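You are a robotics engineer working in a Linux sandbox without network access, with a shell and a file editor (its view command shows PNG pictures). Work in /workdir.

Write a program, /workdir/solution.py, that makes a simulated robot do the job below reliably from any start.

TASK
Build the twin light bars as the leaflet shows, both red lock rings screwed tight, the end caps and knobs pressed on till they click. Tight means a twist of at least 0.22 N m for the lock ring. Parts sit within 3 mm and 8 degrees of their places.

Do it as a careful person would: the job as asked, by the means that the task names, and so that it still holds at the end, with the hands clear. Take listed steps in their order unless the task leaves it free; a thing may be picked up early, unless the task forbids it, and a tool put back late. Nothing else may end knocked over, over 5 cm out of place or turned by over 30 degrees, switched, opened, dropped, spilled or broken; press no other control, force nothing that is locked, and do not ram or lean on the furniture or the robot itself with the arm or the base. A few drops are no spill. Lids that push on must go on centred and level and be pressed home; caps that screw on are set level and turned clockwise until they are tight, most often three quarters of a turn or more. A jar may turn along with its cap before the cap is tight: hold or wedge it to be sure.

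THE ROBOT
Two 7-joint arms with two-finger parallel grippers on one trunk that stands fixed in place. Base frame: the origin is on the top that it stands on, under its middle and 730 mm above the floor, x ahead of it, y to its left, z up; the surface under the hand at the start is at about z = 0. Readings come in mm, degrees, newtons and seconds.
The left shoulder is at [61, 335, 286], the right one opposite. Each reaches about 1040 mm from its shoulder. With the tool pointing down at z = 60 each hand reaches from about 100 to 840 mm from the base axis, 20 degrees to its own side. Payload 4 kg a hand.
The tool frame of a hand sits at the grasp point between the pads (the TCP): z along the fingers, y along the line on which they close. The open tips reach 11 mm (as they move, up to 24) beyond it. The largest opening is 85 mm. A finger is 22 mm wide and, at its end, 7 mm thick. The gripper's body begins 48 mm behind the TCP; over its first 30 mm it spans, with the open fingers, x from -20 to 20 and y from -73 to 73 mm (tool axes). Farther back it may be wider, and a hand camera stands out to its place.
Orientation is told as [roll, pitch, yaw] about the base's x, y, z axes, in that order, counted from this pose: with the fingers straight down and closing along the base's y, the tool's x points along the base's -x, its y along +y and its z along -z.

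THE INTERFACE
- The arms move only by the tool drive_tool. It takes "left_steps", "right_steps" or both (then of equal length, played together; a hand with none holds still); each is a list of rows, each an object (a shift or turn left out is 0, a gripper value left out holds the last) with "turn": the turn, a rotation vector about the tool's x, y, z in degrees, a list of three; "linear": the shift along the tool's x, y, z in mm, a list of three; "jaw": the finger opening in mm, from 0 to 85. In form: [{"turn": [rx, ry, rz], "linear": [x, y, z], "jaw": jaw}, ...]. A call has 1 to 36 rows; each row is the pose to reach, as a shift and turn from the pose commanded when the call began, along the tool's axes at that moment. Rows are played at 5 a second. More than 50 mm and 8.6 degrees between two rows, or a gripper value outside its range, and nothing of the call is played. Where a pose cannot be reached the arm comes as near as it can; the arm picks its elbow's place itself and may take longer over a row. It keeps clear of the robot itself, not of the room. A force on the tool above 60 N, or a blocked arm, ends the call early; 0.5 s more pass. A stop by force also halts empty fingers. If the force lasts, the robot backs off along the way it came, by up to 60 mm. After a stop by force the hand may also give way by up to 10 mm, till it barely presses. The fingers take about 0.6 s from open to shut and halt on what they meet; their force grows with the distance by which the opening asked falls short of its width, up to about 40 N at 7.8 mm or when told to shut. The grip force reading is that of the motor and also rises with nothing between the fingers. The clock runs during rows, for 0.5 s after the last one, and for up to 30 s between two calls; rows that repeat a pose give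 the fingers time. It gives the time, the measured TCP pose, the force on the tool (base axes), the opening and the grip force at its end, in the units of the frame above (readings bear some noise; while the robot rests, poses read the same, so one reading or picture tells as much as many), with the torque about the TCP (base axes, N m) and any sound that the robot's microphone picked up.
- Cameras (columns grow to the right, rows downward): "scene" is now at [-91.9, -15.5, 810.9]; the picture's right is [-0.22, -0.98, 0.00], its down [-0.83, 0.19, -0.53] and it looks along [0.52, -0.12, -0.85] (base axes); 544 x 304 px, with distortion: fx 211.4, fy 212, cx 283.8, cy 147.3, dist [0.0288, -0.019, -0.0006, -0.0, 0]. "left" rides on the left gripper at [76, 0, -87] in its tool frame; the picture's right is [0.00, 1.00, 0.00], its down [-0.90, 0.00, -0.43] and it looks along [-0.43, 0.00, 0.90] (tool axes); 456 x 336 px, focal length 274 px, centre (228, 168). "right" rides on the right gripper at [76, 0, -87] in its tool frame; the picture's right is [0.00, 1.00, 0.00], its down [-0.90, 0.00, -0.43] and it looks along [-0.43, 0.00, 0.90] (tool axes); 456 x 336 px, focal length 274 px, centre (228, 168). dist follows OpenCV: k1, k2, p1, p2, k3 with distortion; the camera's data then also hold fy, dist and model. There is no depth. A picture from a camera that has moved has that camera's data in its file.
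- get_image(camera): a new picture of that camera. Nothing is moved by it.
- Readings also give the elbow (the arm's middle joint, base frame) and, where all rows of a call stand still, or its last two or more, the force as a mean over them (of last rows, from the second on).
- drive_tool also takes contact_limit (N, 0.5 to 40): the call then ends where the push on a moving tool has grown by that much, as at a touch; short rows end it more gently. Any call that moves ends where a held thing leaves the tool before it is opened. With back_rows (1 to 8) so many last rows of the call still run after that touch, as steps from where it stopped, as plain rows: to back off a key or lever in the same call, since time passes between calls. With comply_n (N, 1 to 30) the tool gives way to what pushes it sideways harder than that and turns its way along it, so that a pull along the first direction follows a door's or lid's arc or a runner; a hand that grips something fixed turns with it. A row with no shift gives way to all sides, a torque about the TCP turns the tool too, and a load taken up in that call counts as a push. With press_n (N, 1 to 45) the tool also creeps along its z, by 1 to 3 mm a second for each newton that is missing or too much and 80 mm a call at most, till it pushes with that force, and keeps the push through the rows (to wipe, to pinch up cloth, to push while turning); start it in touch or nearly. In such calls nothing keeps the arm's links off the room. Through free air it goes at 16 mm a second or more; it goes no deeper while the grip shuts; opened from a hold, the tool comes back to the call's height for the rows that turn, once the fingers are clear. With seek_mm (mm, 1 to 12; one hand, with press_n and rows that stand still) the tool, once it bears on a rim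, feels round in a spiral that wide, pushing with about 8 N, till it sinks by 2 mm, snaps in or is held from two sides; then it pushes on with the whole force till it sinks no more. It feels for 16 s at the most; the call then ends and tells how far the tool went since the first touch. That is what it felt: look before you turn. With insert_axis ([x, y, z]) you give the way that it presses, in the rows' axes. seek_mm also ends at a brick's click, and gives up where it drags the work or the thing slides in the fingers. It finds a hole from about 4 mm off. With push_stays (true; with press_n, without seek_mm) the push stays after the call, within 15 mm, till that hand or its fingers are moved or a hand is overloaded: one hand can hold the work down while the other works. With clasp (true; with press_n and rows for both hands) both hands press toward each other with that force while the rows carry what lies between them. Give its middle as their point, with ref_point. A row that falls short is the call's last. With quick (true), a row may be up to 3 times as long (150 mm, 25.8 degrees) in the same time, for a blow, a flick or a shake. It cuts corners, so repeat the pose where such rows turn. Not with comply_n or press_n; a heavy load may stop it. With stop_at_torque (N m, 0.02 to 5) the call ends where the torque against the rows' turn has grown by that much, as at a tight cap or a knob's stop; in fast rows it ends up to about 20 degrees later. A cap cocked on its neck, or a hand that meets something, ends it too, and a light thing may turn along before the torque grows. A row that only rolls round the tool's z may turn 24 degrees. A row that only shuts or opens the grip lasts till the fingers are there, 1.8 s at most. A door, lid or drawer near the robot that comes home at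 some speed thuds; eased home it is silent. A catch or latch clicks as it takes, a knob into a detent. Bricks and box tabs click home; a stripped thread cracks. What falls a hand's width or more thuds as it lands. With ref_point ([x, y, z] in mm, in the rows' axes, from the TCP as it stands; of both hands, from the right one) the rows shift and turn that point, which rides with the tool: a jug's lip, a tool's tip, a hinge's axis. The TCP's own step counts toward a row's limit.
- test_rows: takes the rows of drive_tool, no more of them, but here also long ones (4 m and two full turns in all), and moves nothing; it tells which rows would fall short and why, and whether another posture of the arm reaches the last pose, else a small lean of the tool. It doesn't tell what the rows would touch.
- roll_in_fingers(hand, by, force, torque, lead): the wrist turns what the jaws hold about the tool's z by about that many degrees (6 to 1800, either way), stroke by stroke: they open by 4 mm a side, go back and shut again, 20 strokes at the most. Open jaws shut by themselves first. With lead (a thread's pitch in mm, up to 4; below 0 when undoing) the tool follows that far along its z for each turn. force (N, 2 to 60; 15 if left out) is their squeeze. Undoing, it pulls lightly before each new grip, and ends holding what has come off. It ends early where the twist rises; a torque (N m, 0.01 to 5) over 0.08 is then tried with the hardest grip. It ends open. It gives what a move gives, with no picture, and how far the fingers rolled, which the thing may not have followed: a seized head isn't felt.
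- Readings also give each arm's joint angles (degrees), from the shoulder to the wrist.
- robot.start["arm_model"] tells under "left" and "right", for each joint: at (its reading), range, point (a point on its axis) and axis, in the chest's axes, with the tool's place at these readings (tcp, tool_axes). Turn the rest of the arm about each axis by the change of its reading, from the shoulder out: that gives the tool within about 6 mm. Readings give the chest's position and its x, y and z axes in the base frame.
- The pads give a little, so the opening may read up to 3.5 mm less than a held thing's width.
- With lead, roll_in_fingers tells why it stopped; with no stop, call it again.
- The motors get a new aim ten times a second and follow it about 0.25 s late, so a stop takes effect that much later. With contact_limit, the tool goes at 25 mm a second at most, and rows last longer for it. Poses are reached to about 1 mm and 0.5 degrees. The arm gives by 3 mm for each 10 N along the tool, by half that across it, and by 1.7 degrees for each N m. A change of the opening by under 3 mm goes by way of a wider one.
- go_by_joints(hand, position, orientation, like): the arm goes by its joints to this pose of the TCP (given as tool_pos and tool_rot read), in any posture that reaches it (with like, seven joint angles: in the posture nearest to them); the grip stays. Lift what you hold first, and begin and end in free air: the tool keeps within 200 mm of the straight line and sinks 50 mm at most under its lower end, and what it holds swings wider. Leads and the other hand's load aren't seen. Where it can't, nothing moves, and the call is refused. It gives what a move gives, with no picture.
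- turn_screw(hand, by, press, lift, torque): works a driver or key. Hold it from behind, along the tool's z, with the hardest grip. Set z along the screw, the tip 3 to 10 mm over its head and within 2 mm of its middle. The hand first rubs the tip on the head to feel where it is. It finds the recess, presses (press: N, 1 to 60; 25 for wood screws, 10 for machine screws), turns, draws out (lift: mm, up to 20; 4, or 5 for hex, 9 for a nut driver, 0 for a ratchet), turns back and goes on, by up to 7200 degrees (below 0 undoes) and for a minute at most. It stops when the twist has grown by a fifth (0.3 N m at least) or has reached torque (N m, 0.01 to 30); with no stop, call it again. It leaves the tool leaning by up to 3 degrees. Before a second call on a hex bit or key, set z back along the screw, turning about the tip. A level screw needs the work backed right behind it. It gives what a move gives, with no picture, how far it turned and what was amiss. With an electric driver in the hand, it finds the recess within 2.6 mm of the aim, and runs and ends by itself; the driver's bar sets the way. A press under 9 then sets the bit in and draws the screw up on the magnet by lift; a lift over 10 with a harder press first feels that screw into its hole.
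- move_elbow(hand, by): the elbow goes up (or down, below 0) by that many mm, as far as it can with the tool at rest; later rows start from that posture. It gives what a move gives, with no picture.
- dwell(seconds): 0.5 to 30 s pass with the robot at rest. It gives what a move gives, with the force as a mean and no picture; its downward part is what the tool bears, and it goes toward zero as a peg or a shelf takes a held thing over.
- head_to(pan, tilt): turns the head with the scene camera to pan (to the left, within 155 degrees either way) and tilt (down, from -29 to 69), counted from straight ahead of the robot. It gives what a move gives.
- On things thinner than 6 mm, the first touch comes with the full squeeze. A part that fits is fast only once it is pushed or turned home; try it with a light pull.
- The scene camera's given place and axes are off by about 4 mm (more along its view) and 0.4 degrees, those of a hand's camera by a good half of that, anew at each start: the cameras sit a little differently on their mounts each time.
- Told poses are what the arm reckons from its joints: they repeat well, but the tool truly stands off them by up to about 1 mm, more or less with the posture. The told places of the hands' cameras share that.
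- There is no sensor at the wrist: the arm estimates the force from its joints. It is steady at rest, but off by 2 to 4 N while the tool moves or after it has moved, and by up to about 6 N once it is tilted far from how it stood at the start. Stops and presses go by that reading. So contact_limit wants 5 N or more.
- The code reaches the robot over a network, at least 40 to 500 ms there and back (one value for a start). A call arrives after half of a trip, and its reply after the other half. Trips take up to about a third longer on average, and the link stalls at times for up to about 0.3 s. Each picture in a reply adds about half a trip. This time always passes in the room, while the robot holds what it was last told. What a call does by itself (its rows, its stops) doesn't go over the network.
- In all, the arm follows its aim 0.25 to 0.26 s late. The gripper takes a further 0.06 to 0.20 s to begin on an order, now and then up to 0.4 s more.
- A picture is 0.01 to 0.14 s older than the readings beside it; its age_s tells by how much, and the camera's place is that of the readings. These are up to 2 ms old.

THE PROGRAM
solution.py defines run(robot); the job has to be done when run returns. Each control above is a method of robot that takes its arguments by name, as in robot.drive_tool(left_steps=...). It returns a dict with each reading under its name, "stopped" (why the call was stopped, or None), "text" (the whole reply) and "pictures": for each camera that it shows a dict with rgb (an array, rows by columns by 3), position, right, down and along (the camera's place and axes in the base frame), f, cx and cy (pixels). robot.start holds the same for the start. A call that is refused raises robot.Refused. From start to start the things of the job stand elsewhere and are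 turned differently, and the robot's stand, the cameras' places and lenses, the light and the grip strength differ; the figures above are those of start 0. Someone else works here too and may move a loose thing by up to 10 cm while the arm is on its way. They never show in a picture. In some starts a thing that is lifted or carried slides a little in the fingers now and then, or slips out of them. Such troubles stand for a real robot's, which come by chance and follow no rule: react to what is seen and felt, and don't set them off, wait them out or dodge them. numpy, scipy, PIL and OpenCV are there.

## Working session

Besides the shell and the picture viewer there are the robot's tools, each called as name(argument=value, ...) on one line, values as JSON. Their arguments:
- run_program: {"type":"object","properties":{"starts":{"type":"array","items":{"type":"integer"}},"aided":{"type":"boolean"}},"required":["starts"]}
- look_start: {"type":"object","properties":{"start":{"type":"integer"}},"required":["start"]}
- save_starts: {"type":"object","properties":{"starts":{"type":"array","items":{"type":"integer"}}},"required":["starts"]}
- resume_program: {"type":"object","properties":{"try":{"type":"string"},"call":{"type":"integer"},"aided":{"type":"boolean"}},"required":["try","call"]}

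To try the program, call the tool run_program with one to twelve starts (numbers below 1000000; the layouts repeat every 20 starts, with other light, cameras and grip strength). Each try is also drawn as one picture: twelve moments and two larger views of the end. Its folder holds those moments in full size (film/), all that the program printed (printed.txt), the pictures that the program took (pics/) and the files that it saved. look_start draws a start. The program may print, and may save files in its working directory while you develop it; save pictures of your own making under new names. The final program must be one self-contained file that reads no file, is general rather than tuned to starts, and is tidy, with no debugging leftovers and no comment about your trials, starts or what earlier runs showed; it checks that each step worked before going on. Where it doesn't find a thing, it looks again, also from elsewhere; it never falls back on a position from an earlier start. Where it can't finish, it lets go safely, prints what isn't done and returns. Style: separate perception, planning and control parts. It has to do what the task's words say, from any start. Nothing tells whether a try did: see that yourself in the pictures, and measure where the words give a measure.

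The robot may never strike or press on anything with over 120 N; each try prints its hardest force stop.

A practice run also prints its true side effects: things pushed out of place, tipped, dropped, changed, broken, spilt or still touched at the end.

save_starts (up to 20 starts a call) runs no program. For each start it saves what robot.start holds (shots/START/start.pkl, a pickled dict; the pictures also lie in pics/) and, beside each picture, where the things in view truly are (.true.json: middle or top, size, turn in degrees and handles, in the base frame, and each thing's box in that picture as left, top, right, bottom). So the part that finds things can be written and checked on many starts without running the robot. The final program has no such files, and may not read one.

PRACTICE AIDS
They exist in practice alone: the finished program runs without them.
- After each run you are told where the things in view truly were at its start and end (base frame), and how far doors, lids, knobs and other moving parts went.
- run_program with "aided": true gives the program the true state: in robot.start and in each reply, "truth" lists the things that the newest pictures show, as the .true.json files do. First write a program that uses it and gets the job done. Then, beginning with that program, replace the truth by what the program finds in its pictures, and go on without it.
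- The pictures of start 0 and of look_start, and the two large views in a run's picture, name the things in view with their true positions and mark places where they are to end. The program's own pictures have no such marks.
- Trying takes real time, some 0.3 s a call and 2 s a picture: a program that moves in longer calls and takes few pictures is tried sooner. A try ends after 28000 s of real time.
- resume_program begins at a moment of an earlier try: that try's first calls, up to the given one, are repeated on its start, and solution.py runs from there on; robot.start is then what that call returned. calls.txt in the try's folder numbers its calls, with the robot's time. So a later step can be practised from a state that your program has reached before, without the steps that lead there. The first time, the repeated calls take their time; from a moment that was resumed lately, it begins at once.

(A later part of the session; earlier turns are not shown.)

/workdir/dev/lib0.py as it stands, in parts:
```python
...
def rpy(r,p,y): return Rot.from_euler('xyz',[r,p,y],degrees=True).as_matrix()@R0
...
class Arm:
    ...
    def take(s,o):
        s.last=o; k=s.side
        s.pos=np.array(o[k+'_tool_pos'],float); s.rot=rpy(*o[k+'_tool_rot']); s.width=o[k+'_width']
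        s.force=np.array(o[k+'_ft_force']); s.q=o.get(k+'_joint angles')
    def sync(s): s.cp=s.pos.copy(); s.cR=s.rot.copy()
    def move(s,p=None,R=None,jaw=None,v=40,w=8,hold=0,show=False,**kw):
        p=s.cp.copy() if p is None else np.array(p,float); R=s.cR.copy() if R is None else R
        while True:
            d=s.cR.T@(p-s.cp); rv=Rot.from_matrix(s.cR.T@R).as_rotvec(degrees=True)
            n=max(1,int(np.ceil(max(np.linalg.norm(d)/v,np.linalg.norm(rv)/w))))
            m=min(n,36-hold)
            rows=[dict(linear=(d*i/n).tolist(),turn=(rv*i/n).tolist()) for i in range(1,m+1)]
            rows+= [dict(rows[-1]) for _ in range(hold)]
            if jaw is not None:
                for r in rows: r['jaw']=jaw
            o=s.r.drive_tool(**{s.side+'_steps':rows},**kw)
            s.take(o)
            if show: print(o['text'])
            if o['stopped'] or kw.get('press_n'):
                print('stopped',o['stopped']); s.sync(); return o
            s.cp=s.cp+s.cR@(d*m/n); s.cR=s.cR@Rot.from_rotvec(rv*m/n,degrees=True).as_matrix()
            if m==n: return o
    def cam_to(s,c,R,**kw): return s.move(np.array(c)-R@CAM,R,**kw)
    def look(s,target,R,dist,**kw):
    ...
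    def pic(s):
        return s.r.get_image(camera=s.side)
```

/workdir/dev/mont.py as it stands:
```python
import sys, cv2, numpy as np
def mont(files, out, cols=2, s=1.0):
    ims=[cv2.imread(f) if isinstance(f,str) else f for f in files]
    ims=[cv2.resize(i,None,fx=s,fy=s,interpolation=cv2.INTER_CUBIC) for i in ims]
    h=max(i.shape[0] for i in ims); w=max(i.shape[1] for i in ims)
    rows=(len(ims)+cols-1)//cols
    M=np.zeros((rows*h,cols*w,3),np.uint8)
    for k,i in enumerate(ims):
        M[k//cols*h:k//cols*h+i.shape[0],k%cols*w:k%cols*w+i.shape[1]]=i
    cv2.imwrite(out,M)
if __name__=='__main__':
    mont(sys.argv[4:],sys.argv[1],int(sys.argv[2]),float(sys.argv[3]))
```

View /tmp/a.png

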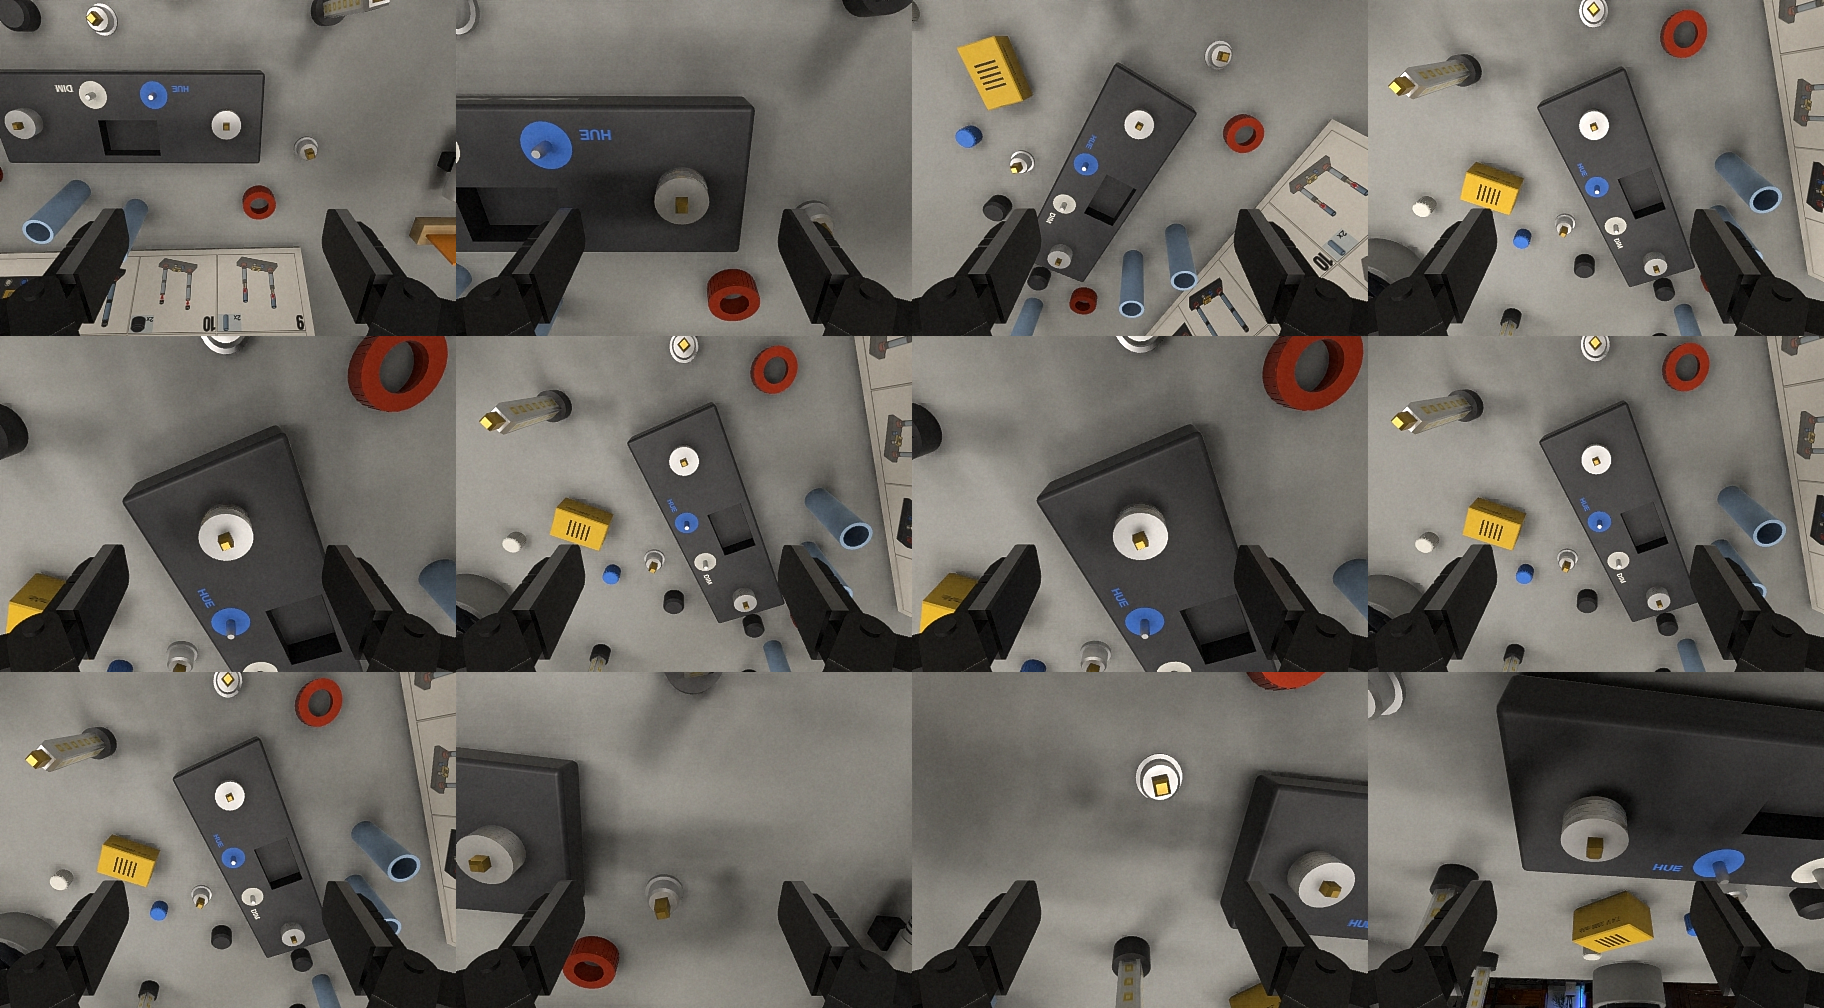

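```bash
cd /workdir; python3 - <<'E'
s=open('dev/lib0.py').read()
s=s.replace("            if m==n: return o\n","""            if np.linalg.norm(s.cp-s.pos)>6 or Rot.from_matrix(s.cR.T@s.rot).magnitude()>0.04:
                print('SHORT',s.side,s.cp,s.pos,s.q,[l for l in o['text'].split('\\n') if not l.startswith(('left_','right_','chest','head'))]); s.sync(); return o
            if m==n: return o
""")
s+='''
    def az(s,p):
        return np.degrees(np.arctan2(p[1]-(330 if s.side=='left' else -330),p[0]-60))
    def yaw(s):
        x=-s.cR[:,0]; return np.degrees(np.arctan2(x[1],x[0]))
    def go(s,p,yaw,**kw):
        sg=1 if s.side=='left' else -1
        p=np.array(p,float); y0=s.yaw(); d=(yaw-y0+180)%360-180
        q=lambda d: s.q[6]+sg*(s.az(p)-s.az(s.cp)-d)
        d=min([d,d-360,d+360],key=lambda d:abs(q(d)))
        n=int(abs(d)//150)+1; p0=s.cp.copy()
        for i in range(1,n+1): o=s.move(p0+(p-p0)*i/n,rpy(0,0,y0+d*i/n),**kw)
        return o
    def grip(s,j):
        o=s.r.drive_tool(**{s.side+'_steps':[dict(jaw=j)]*2}); s.take(o); return o
LOG=[]
def shot(a,tag,b=None):
    o=a.pic(); p=o['pictures'][a.side]
    LOG.append(dict(tag=tag,side=a.side,pic=p,pos=a.pos,rot=a.rot,width=a.width,b=b and (b.pos,b.rot,b.width)))
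def extra(o): return [l for l in o['text'].split('\\n') if not l.startswith(('left','right','chest','head'))]
'''
open('dev/lib0.py','w').write(s)
E
cat dev/lib0.py > solution.py; cat >> solution.py <<'E'
def run(robot):
    L=Arm(robot,'left'); Rr=Arm(robot,'right')
    Rx=lambda a: Rot.from_euler('x',a,degrees=True).as_matrix()
    Rr.go([400,-300,330],-90)
    Rr.move([400,-200,300],Rx(90)@rpy(0,0,-90)); print(Rr.pos,Rr.q)
    for name,x,y,yaw,z,jaw,low in [('stick',248,175,14,95,45,60),('adapter',382,173,19,26,45,15),('ring',449,124,0,24,60,15),('battery',209,56,135,30,58,15),('knob',199,-25,0,26,40,18),('cap',254,-98,0,26,48,15),('tube',463,-26,0,70,48,40)]:
        L.go([x,y,230],yaw,jaw=jaw); 
        L.move([x,y,z+50],hold=2); shot(L,name+' above')
        L.move([x,y,z],v=15,hold=2); shot(L,name+' at')
        o=L.grip(0); print(name,L.width,o['left_grasp_force'],L.pos,L.force,L.q,extra(o)); shot(L,name+' gripped')
        L.move([x,y,250]); 
        L.go([400,50,380],90)
        c=np.array([400,-200+(30 if low<30 else 70),350])
        L.move(c+[0,0,low],hold=2); shot(L,name+' held'); shot(Rr,name+' side',L)
        L.move(c+[0,0,low],rpy(0,0,180),hold=2);shot(Rr,name+' side2',L)
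        L.move(c+[0,0,low],rpy(0,0,90));L.move(c+[0,0,low],rpy(0,0,45),hold=2);shot(Rr,name+' side3',L)
        L.move(c+[0,0,low],rpy(0,0,90))
        R=Rx(-75)@rpy(0,0,90)
        L.move(np.array([400,-200,350])-R[:,2]*z,R,hold=2); shot(Rr,name+' under',L)
        L.move([400,50,380],rpy(0,0,90))
        L.go([x,y,250],yaw); L.move([x,y,z+10]); L.move([x,y,z+0.5],v=5); L.grip(jaw); L.move([x,y,230])
    pickle.dump(LOG,open('log.pkl','wb'))
E
```

```text
(no output)
```

run_program(starts=[8])

```text
start 8: the program ran to its end; ended at 322 s after 184 calls; force stops 0; side effects: none; picture: runs/005_start8/film.png
truly, at the start (base frame, mm): light bar plinth middle [345.0, -10.0, 24.0], turned -90.0 degrees; foot adapter middle [382.0, 173.0, 13.0], turned 109.0 degrees; light stick middle [59.0, 190.0, 54.0], turned 173.0 degrees; diffuser tube middle [178.0, 299.0, 39.0], turned 97.0 degrees; light stick middle [248.0, 175.0, 54.0], turned -166.0 degrees; diffuser tube middle [463.0, -26.0, 39.0], turned 47.0 degrees; foot adapter middle [258.0, -27.0, 13.0], turned 39.0 degrees; light stick middle [108.0, -153.0, 54.0], turned 13.0 degrees; diffuser tube middle [352.0, -247.0, 39.0], turned 111.0 degrees; light stick middle [299.0, -298.0, 54.0], turned -90.0 degrees; diffuser tube middle [437.0, -92.0, 39.0], turned 38.0 degrees; battery pack middle [209.0, 56.0, 15.0], turned 135.0 degrees; lock ring middle [449.0, 124.0, 8.0], turned -7.0 degrees; end cap middle [254.0, -98.0, 10.0], turned -162.0 degrees; blue knob middle [199.0, -25.0, 8.0], turned -9.0 degrees; lock ring middle [412.0, -193.0, 8.0], turned -77.0 degrees
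truly, at the end (base frame, mm): light bar plinth middle [345.0, -10.0, 24.0], turned -90.0 degrees; foot adapter middle [382.0, 173.0, 13.0], turned 109.0 degrees; light stick middle [59.0, 190.0, 54.0], turned 173.0 degrees; diffuser tube middle [178.0, 299.0, 39.0], turned 97.0 degrees; light stick middle [248.0, 175.0, 54.0], turned -166.0 degrees; diffuser tube middle [463.0, -26.0, 39.0], turned 46.0 degrees; foot adapter middle [258.0, -27.0, 13.0], turned 39.0 degrees; light stick middle [108.0, -153.0, 54.0], turned 13.0 degrees; diffuser tube middle [352.0, -247.0, 39.0], turned 111.0 degrees; light stick middle [299.0, -298.0, 54.0], turned -90.0 degrees; diffuser tube middle [437.0, -92.0, 39.0], turned 38.0 degrees; battery pack middle [209.0, 55.0, 15.0], turned 135.0 degrees; lock ring middle [449.0, 124.0, 8.0], turned -8.0 degrees; end cap middle [254.0, -98.0, 10.0], turned -163.0 degrees; blue knob middle [200.0, -25.0, 8.0], turned -9.0 degrees; lock ring middle [412.0, -193.0, 8.0], turned -77.0 degrees
[ 400.  -199.7  300.2] [-70.7, 75.2, -75.2, 117.5, -24.9, 49.4, 116.4]
stick 15.2 33.2 [248.2 175.1  95.3] [-3.1  0.4 -0.5] [11.3, 19.3, -34.0, 139.0, 24.1, 26.7, 100.6] ['clock: 14.1']
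adapter 20.8 33.7 [381.9 173.2  27. ] [-0.2 -0.4  3.5] [-9.9, 49.7, -53.4, 122.1, 63.6, 43.2, 74.3] ['clock: 56.9']
ring 37.6 33.4 [449.4 124.   23.6] [-0.2 -1.2 -0.4] [-13.0, 75.2, -80.0, 105.9, 78.1, 76.7, 89.6] ['clock: 100.5']
battery 36.0 34.0 [209.   56.2  30.1] [-0.2  1.1 -0.8] [33.8, 39.0, -37.6, 130.7, 55.4, 27.7, -71.6] ['clock: 148.8']
knob 19.6 33.7 [199.4 -24.8  26. ] [-1.6  0.8 -1.9] [25.2, 68.1, -75.5, 117.4, 75.9, 67.7, 43.0] ['clock: 193.3']
cap 27.6 33.9 [254.2 -98.5  25.8] [-0.5 -0.7  0.5] [27.5, 71.3, -74.3, 99.8, 73.4, 72.0, 57.7] ['clock: 239.0']
tube 27.2 33.3 [463.6 -25.8  69.8] [-0.6  0.4 -0.4] [7.7, 73.6, -80.9, 83.6, 72.6, 83.2, 91.1] ['clock: 285.7']
```

```bash
cd /workdir; R=$(ls -d runs/* | tail -1); cat $R/printed.txt | cut -c1-400; cat > dev/show.py <<'E'
import sys,pickle,cv2,re; sys.path.insert(0,'/workdir/dev')
from mont import mont
L=pickle.load(open(sys.argv[1]+'/log.pkl','rb'))
ims=[]
for i,l in enumerate(L):
    if re.search(sys.argv[2],f"{i}:{l['tag']}"):
        im=l['pic']['rgb'][:,:,::-1].copy(); cv2.putText(im,f"{i}:{l['tag']}",(3,12),0,0.45,(0,255,255),1); ims.append(im)
mont(ims,sys.argv[3],int(sys.argv[4]),float(sys.argv[5]))
E
python3 dev/show.py $R 'side2|side3|under|held' /tmp/a.png 4 1
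```

```text
[ 400.  -199.7  300.2] [-70.7, 75.2, -75.2, 117.5, -24.9, 49.4, 116.4]
stick 15.2 33.2 [248.2 175.1  95.3] [-3.1  0.4 -0.5] [11.3, 19.3, -34.0, 139.0, 24.1, 26.7, 100.6] ['clock: 14.1']
adapter 20.8 33.7 [381.9 173.2  27. ] [-0.2 -0.4  3.5] [-9.9, 49.7, -53.4, 122.1, 63.6, 43.2, 74.3] ['clock: 56.9']
ring 37.6 33.4 [449.4 124.   23.6] [-0.2 -1.2 -0.4] [-13.0, 75.2, -80.0, 105.9, 78.1, 76.7, 89.6] ['clock: 100.5']
battery 36.0 34.0 [209.   56.2  30.1] [-0.2  1.1 -0.8] [33.8, 39.0, -37.6, 130.7, 55.4, 27.7, -71.6] ['clock: 148.8']
knob 19.6 33.7 [199.4 -24.8  26. ] [-1.6  0.8 -1.9] [25.2, 68.1, -75.5, 117.4, 75.9, 67.7, 43.0] ['clock: 193.3']
cap 27.6 33.9 [254.2 -98.5  25.8] [-0.5 -0.7  0.5] [27.5, 71.3, -74.3, 99.8, 73.4, 72.0, 57.7] ['clock: 239.0']
tube 27.2 33.3 [463.6 -25.8  69.8] [-0.6  0.4 -0.4] [7.7, 73.6, -80.9, 83.6, 72.6, 83.2, 91.1] ['clock: 285.7']
```

View /tmp/a.png

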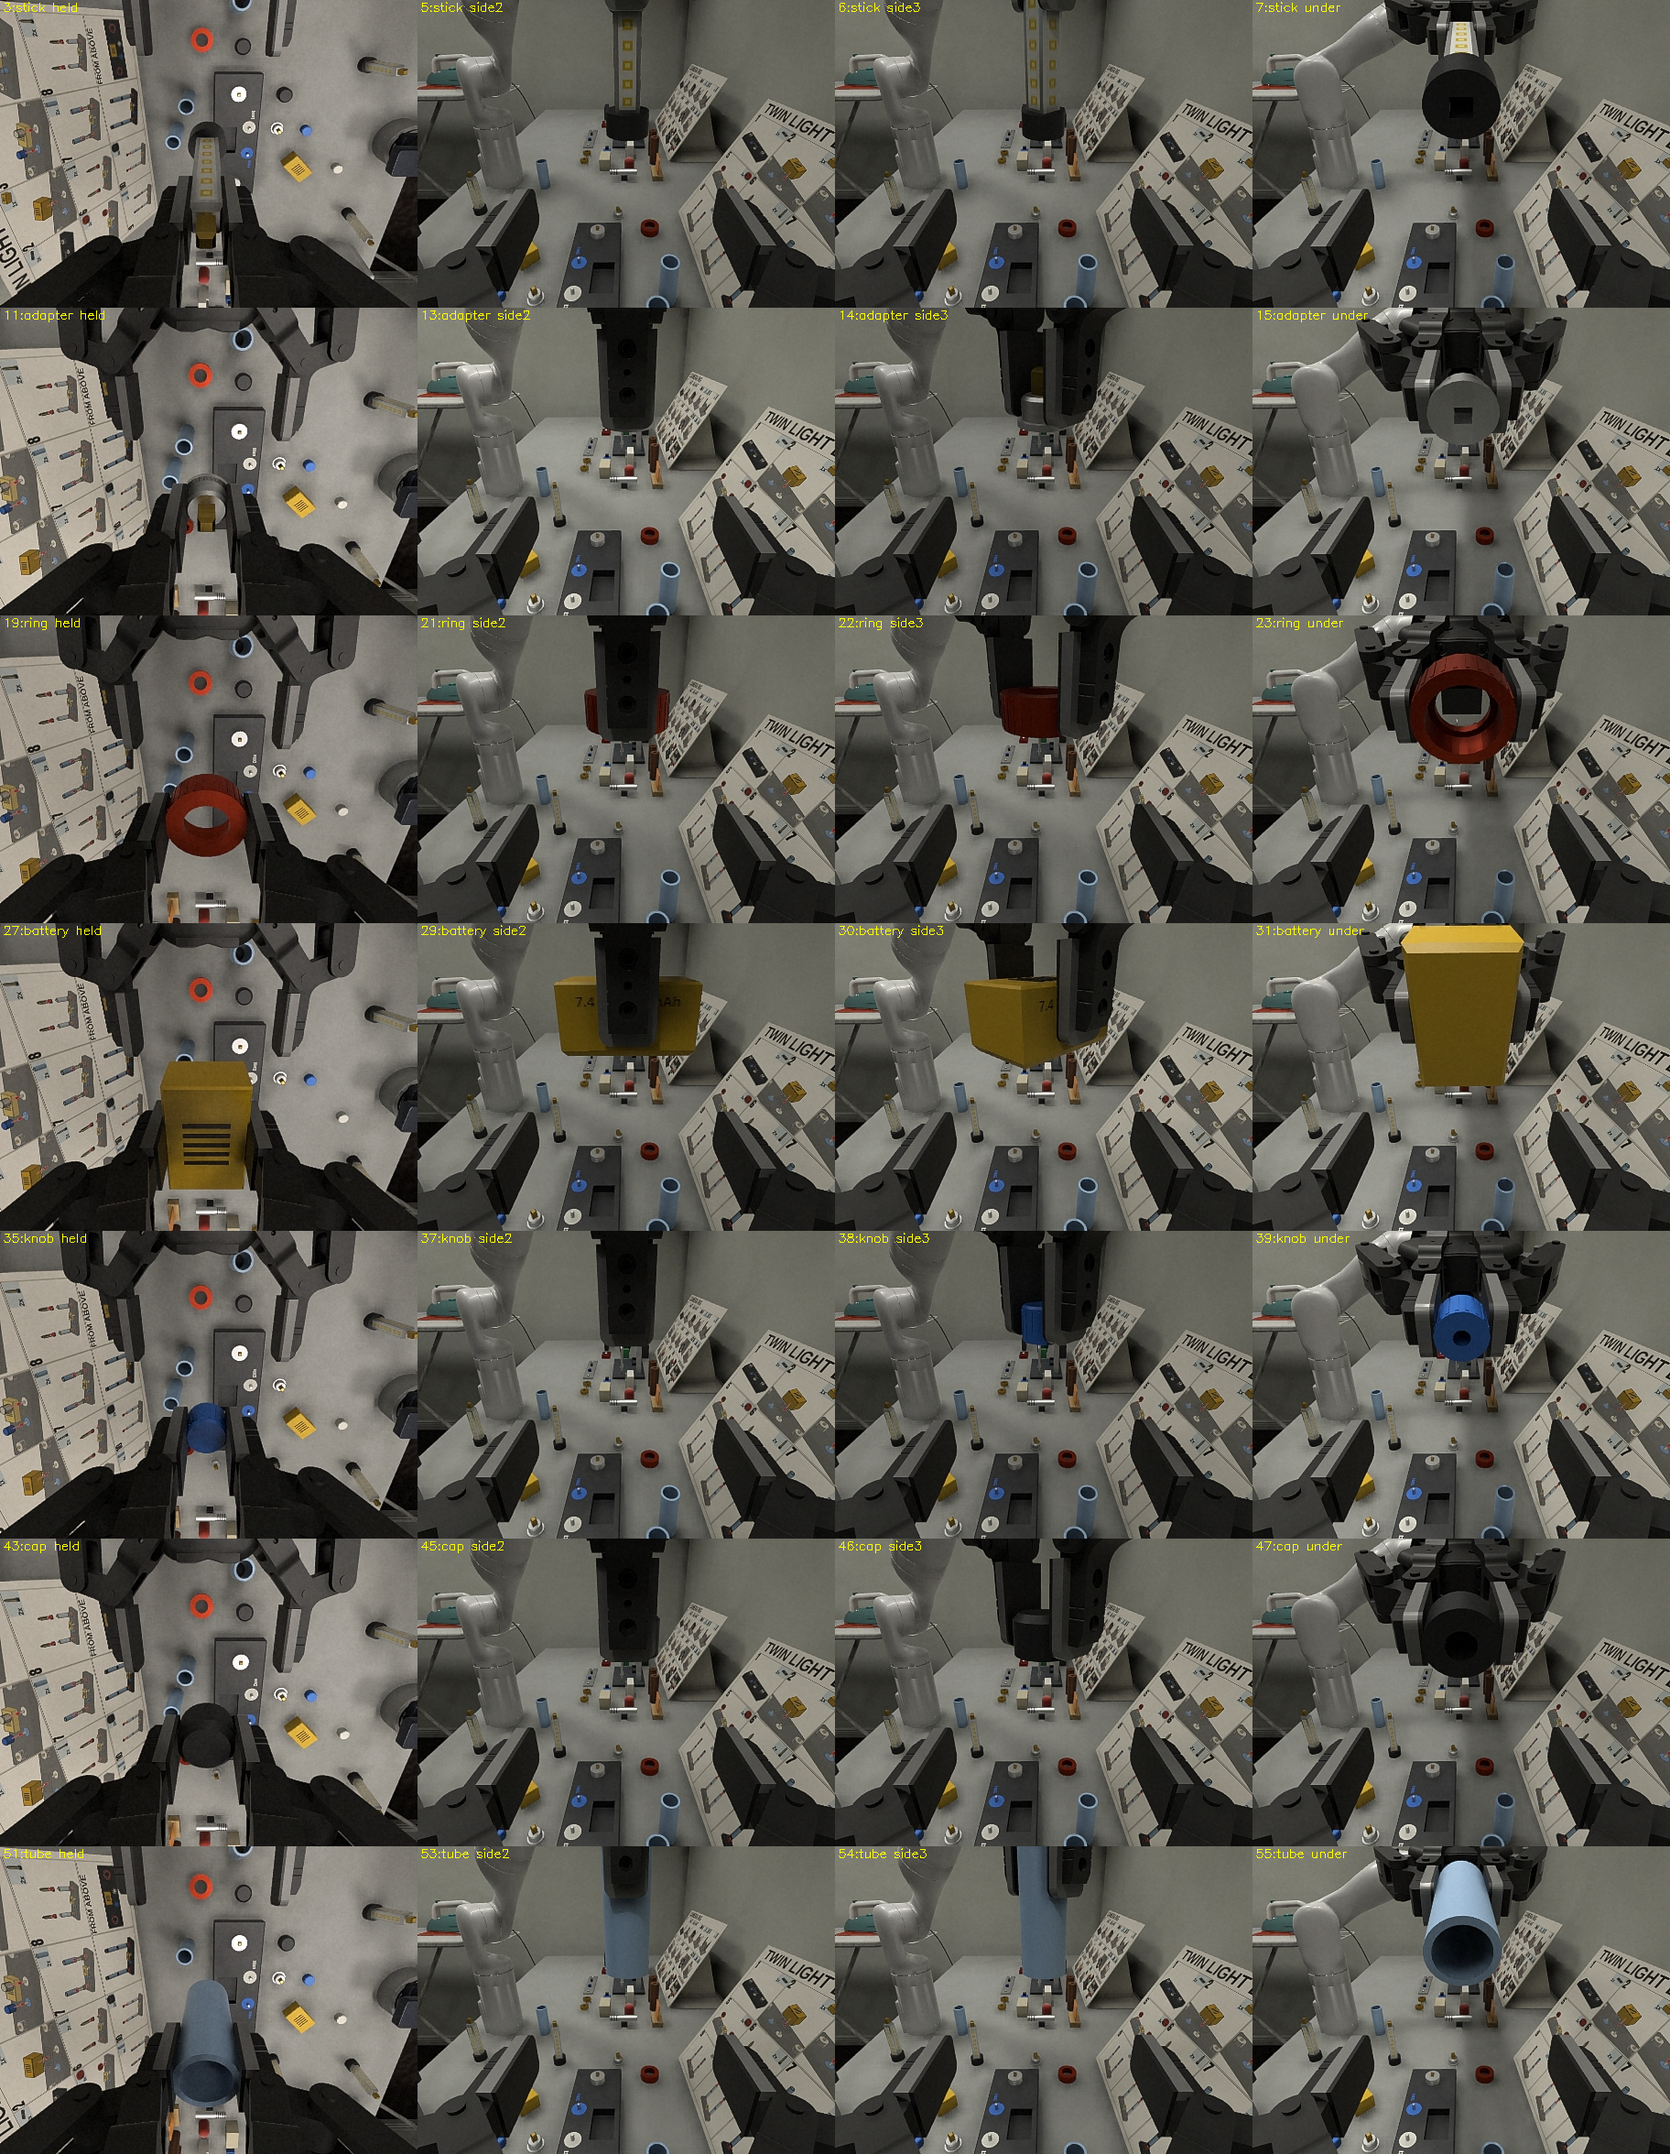

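```bash
cd /workdir; cat > dev/crop.py <<'E'
import sys,pickle,cv2,numpy as np; sys.path.insert(0,'/workdir/dev')
from mont import mont
def crop(im,cx,cy,w,h,s,g=0.6):
    im=np.pad(im,((200,200),(200,200),(0,0)))[200+cy-h//2:200+cy+h//2,200+cx-w//2:200+cx+w//2,::-1]
    im=(255*(im/255.)**g).astype(np.uint8)
    return cv2.resize(im,None,fx=s,fy=s,interpolation=cv2.INTER_CUBIC)
E
python3 - <<'E'
import sys; sys.path.insert(0,'/workdir/dev')
from crop import *
L=pickle.load(open('/workdir/runs/005_start8/log.pkl','rb')); P=pickle.load(open('/workdir/runs/004_start8/log.pkl','rb'))
I=lambda i:L[i]['pic']['rgb']
ims=[crop(I(2),226,205,110,150,4),crop(I(4),228,85,110,150,4),crop(I(7),228,95,110,150,4),crop(I(9),226,215,110,150,4),
crop(I(12),228,95,110,150,4),crop(I(15),228,105,110,150,4),crop(I(44),228,95,110,150,4,0.4),crop(I(36),228,95,110,150,4),
crop(P[11]['pic']['rgb'],226,160,110,150,4),crop(P[11]['pic']['rgb'],350,190,110,150,4),crop(I(41),226,215,110,150,4,0.4),crop(I(20),228,95,110,150,4)]
mont(ims,'/tmp/a.png',4,1)
E
```

```text
(no output)
```

View /tmp/a.png

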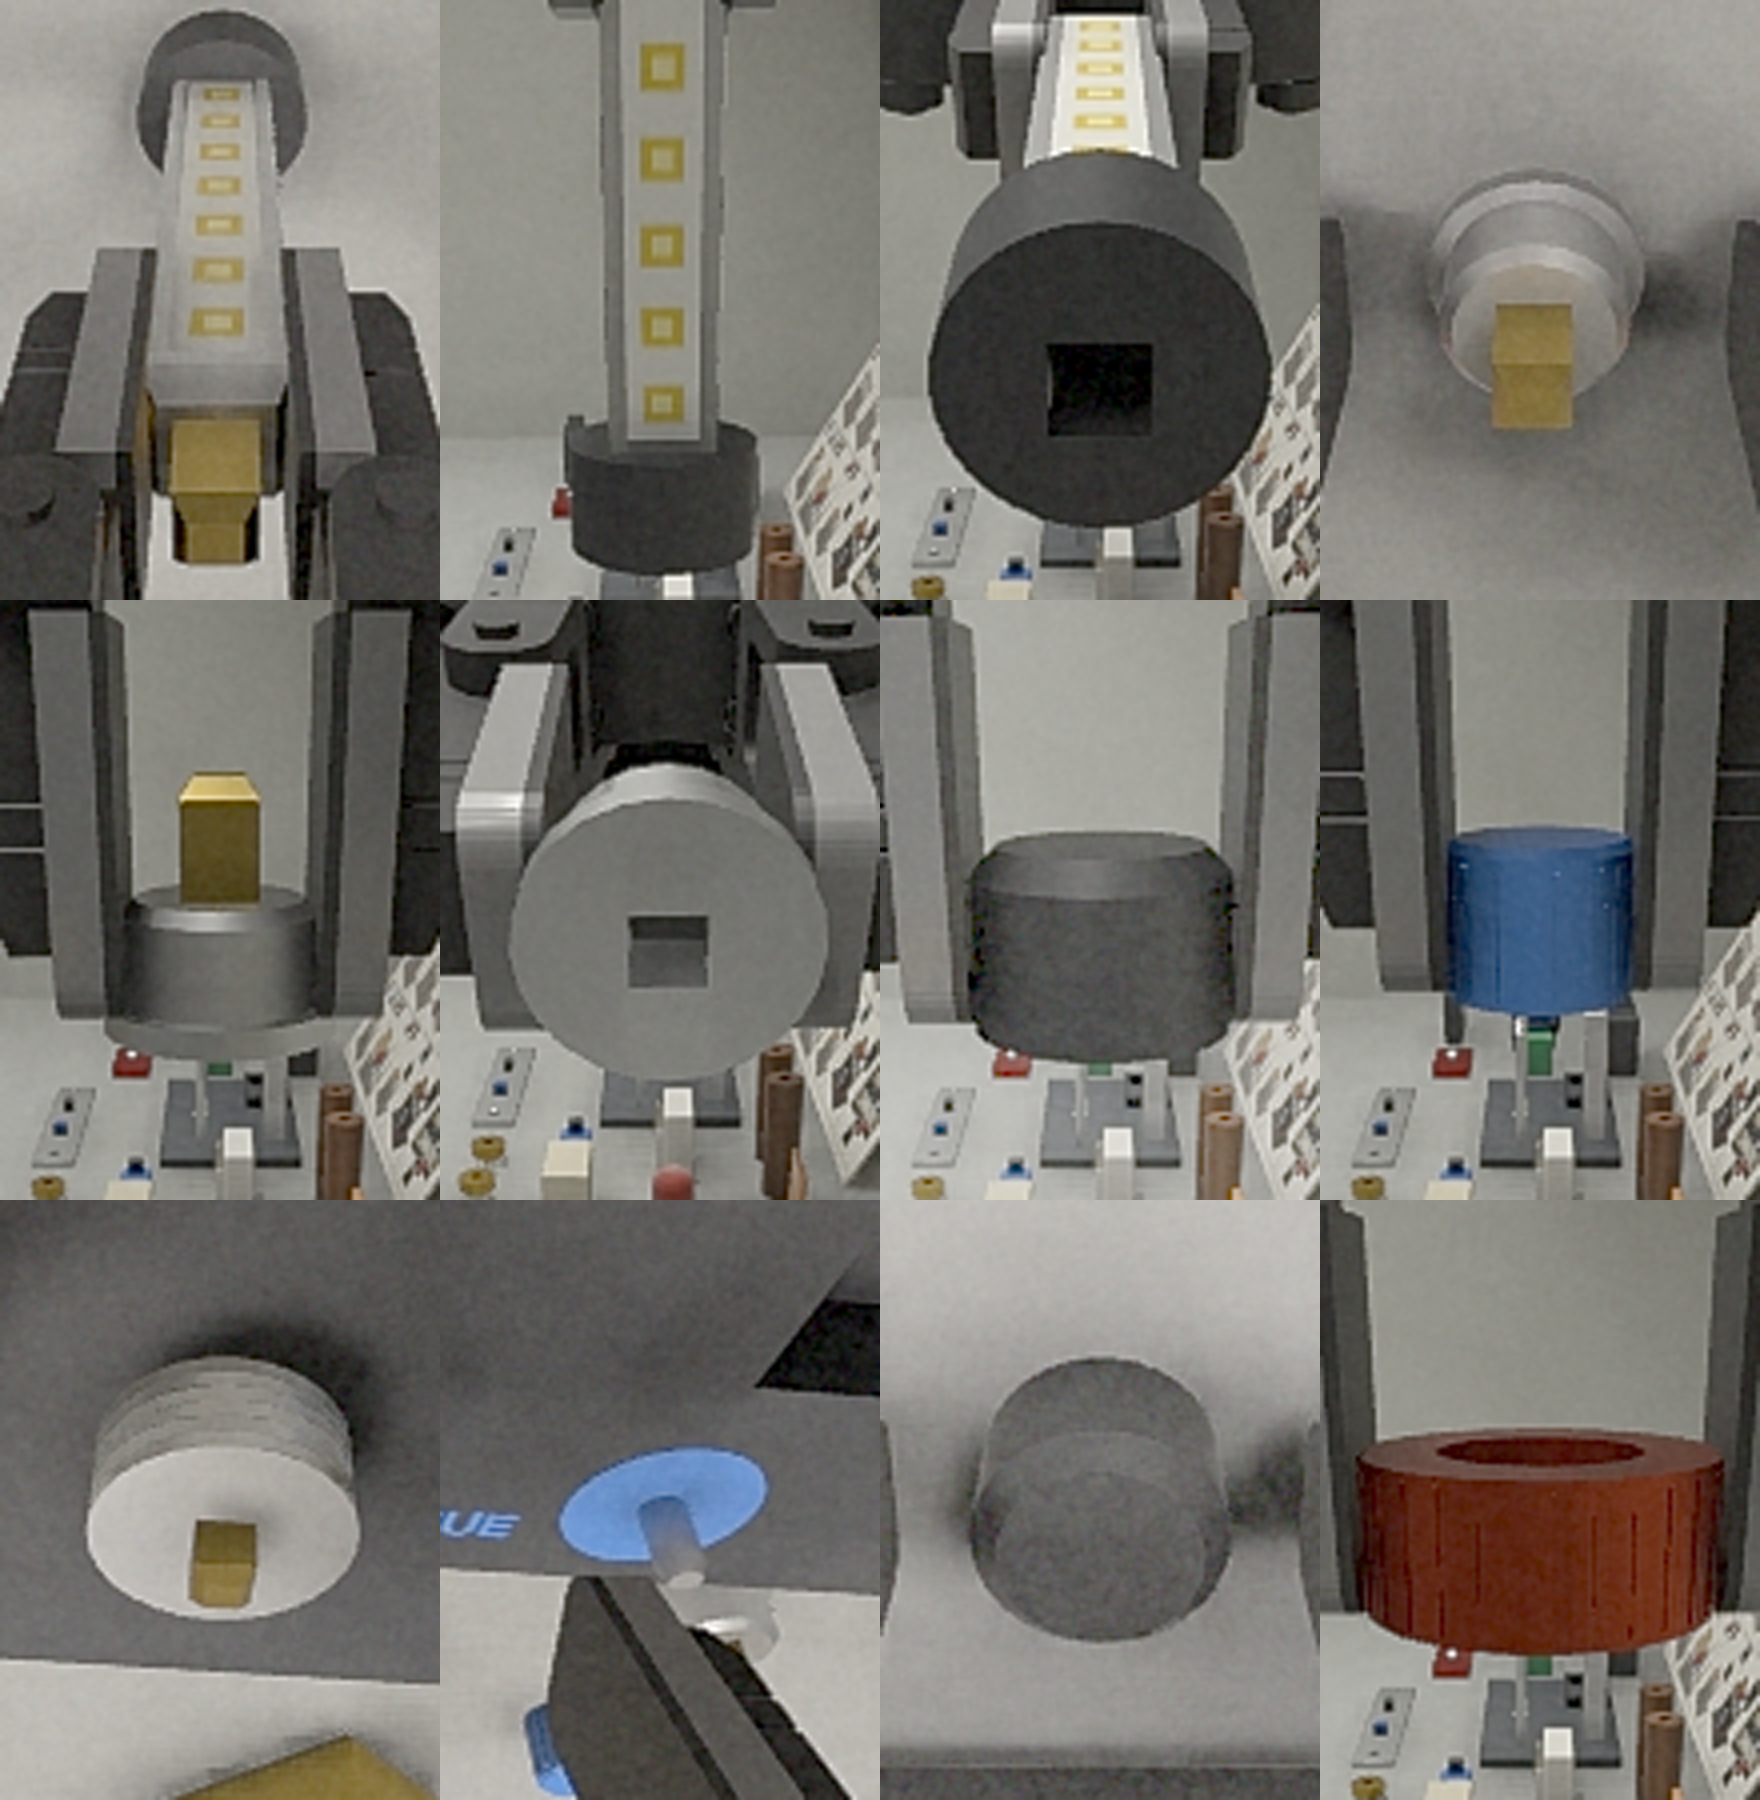

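```bash
cd /workdir; python3 - <<'E'
import pickle,numpy as np,cv2,json
for s in range(0,20,2):
    d=pickle.load(open(f'shots/{s}/start.pkl','rb'))
    print(s,[(c,p['f'],p['cx'],p['cy'],p['rgb'].shape[:2],'dist' in p) for c,p in d['pictures'].items()],d['chest position'],d['left_tool_pos'],d['right_tool_pos'],d['left_joint angles'][6],d['right_joint angles'][6])
P=pickle.load(open('runs/004_start8/log.pkl','rb'))
for l in P[:4]:
    p=l['pic']; R=l['rot']; print(R.T@(p['position']-l['pos']),R.T@p['right'],R.T@p['along'])
def ortho(p,z,x0,x1,y0,y1,s):
    X,Y=np.meshgrid(np.arange(x1,x0,-1/s),np.arange(y1,y0,-1/s),indexing='ij')
    D=np.stack([X,Y,0*X+z],-1)-p['position']
    u=p['cx']+p['f']*(D@p['right'])/(D@p['along'])-.5; v=p['cy']+p['f']*(D@p['down'])/(D@p['along'])-.5
    return cv2.remap(p['rgb'],u.astype('f4'),v.astype('f4'),cv2.INTER_CUBIC)[:,:,::-1].copy()
ims=[ortho(P[i]['pic'],24,285,405,-150,130,5) for i in (0,1,3)]
for im in ims:
    for k in range(0,im.shape[1],50): im[::4,k]=(0,255,0)
    for k in range(0,im.shape[0],50): im[k,::4]=(0,255,0)
cv2.imwrite('/tmp/a.png',(255*(np.vstack(ims)/255)**.7).astype('u1'))
E
```

```text
0 [('scene', 211.4, 283.8, 147.3, (304, 544), True), ('right', 274.0, 228.0, 168.0, (336, 456), False), ('left', 274.0, 228.0, 168.0, (336, 456), False)] [-0.1, 0.1, 285.9] [451.5, 87.5, 266.5] [459.9, -289.7, 304.7] 136.9 137.4
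2 [('scene', 214.8, 283.8, 147.3, (304, 544), True), ('right', 274.0, 228.0, 168.0, (336, 456), False), ('left', 274.0, 228.0, 168.0, (336, 456), False)] [-0.1, 0.0, 286.0] [414.2, 199.7, 304.8] [446.5, -110.7, 258.5] 150.1 138.5
4 [('scene', 232.6, 283.8, 147.3, (304, 544), True), ('right', 274.0, 228.0, 168.0, (336, 456), False), ('left', 274.0, 228.0, 168.0, (336, 456), False)] [0.1, 0.1, 285.8] [429.0, 165.9, 283.3] [426.8, -171.1, 285.4] 145.0 142.0
6 [('scene', 208.4, 283.8, 147.3, (304, 544), True), ('right', 274.0, 228.0, 168.0, (336, 456), False), ('left', 274.0, 228.0, 168.0, (336, 456), False)] [0.1, -0.0, 285.7] [423.3, 179.1, 345.0] [494.7, -224.3, 276.9] 149.0 139.0
8 [('scene', 232.4, 283.8, 147.3, (304, 544), True), ('right', 274.0, 228.0, 168.0, (336, 456), False), ('left', 274.0, 228.0, 168.0, (336, 456), False)] [0.0, 0.1, 285.9] [428.0, 167.3, 258.1] [463.7, -283.6, 299.5] 143.2 136.6
10 [('scene', 246.3, 283.8, 147.3, (304, 544), True), ('right', 274.0, 228.0, 168.0, (336, 456), False), ('left', 274.0, 228.0, 168.0, (336, 456), False)] [-0.0, 0.0, 285.8] [353.8, 293.8, 350.1] [446.0, -113.6, 303.8] 128.1 139.8
12 [('scene', 210.2, 283.8, 147.3, (304, 544), True), ('right', 274.0, 228.0, 168.0, (336, 456), False), ('left', 274.0, 228.0, 168.0, (336, 456), False)] [-0.2, 0.2, 285.7] [444.3, 119.4, 286.4] [485.9, -242.5, 321.2] 139.0 142.8
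14 [('scene', 218.3, 283.8, 147.3, (304, 544), True), ('right', 274.0, 228.0, 168.0, (336, 456), False), ('left', 274.0, 228.0, 168.0, (336, 456), False)] [-0.1, 0.0, 285.7] [473.6, 266.9, 273.2] [443.0, -123.9, 304.8] 142.7 138.9
16 [('scene', 245.2, 283.8, 147.3, (304, 544), True), ('right', 274.0, 228.0, 168.0, (336, 456), False), ('left', 274.0, 228.0, 168.0, (336, 456), False)] [-0.0, 0.1, 285.7] [374.4, 33.6, 280.1] [389.5, -379.5, 342.7] 134.4 143.8
18 [('scene', 208.3, 283.8, 147.3, (304, 544), True), ('right', 274.0, 228.0, 168.0, (336, 456), False), ('left', 274.0, 228.0, 168.0, (336, 456), False)] [0.0, -0.0, 285.7] [514.4, 346.4, 313.5] [450.5, -89.7, 250.2] -154.4 137.2
[ 75.3  -0.3 -86.9] [8.e-04 1.e+00 4.e-04] [-4.316e-01 -1.000e-04  9.020e-01]
[ 75.6  -0.1 -86.8] [5.e-04 1.e+00 3.e-04] [-0.4313  0.      0.9022]
[ 75.75892935   0.34794112 -87.00174459] [-3.50758821e-04  1.00003295e+00 -1.69077675e-03] [-0.43164995  0.00133532  0.90210083]
[ 75.54811418   0.28610294 -87.13168533] [-1.13586652e-04  9.99968103e-01 -6.64023025e-04] [-4.27802362e-01  5.66821544e-04  9.03863390e-01]
```

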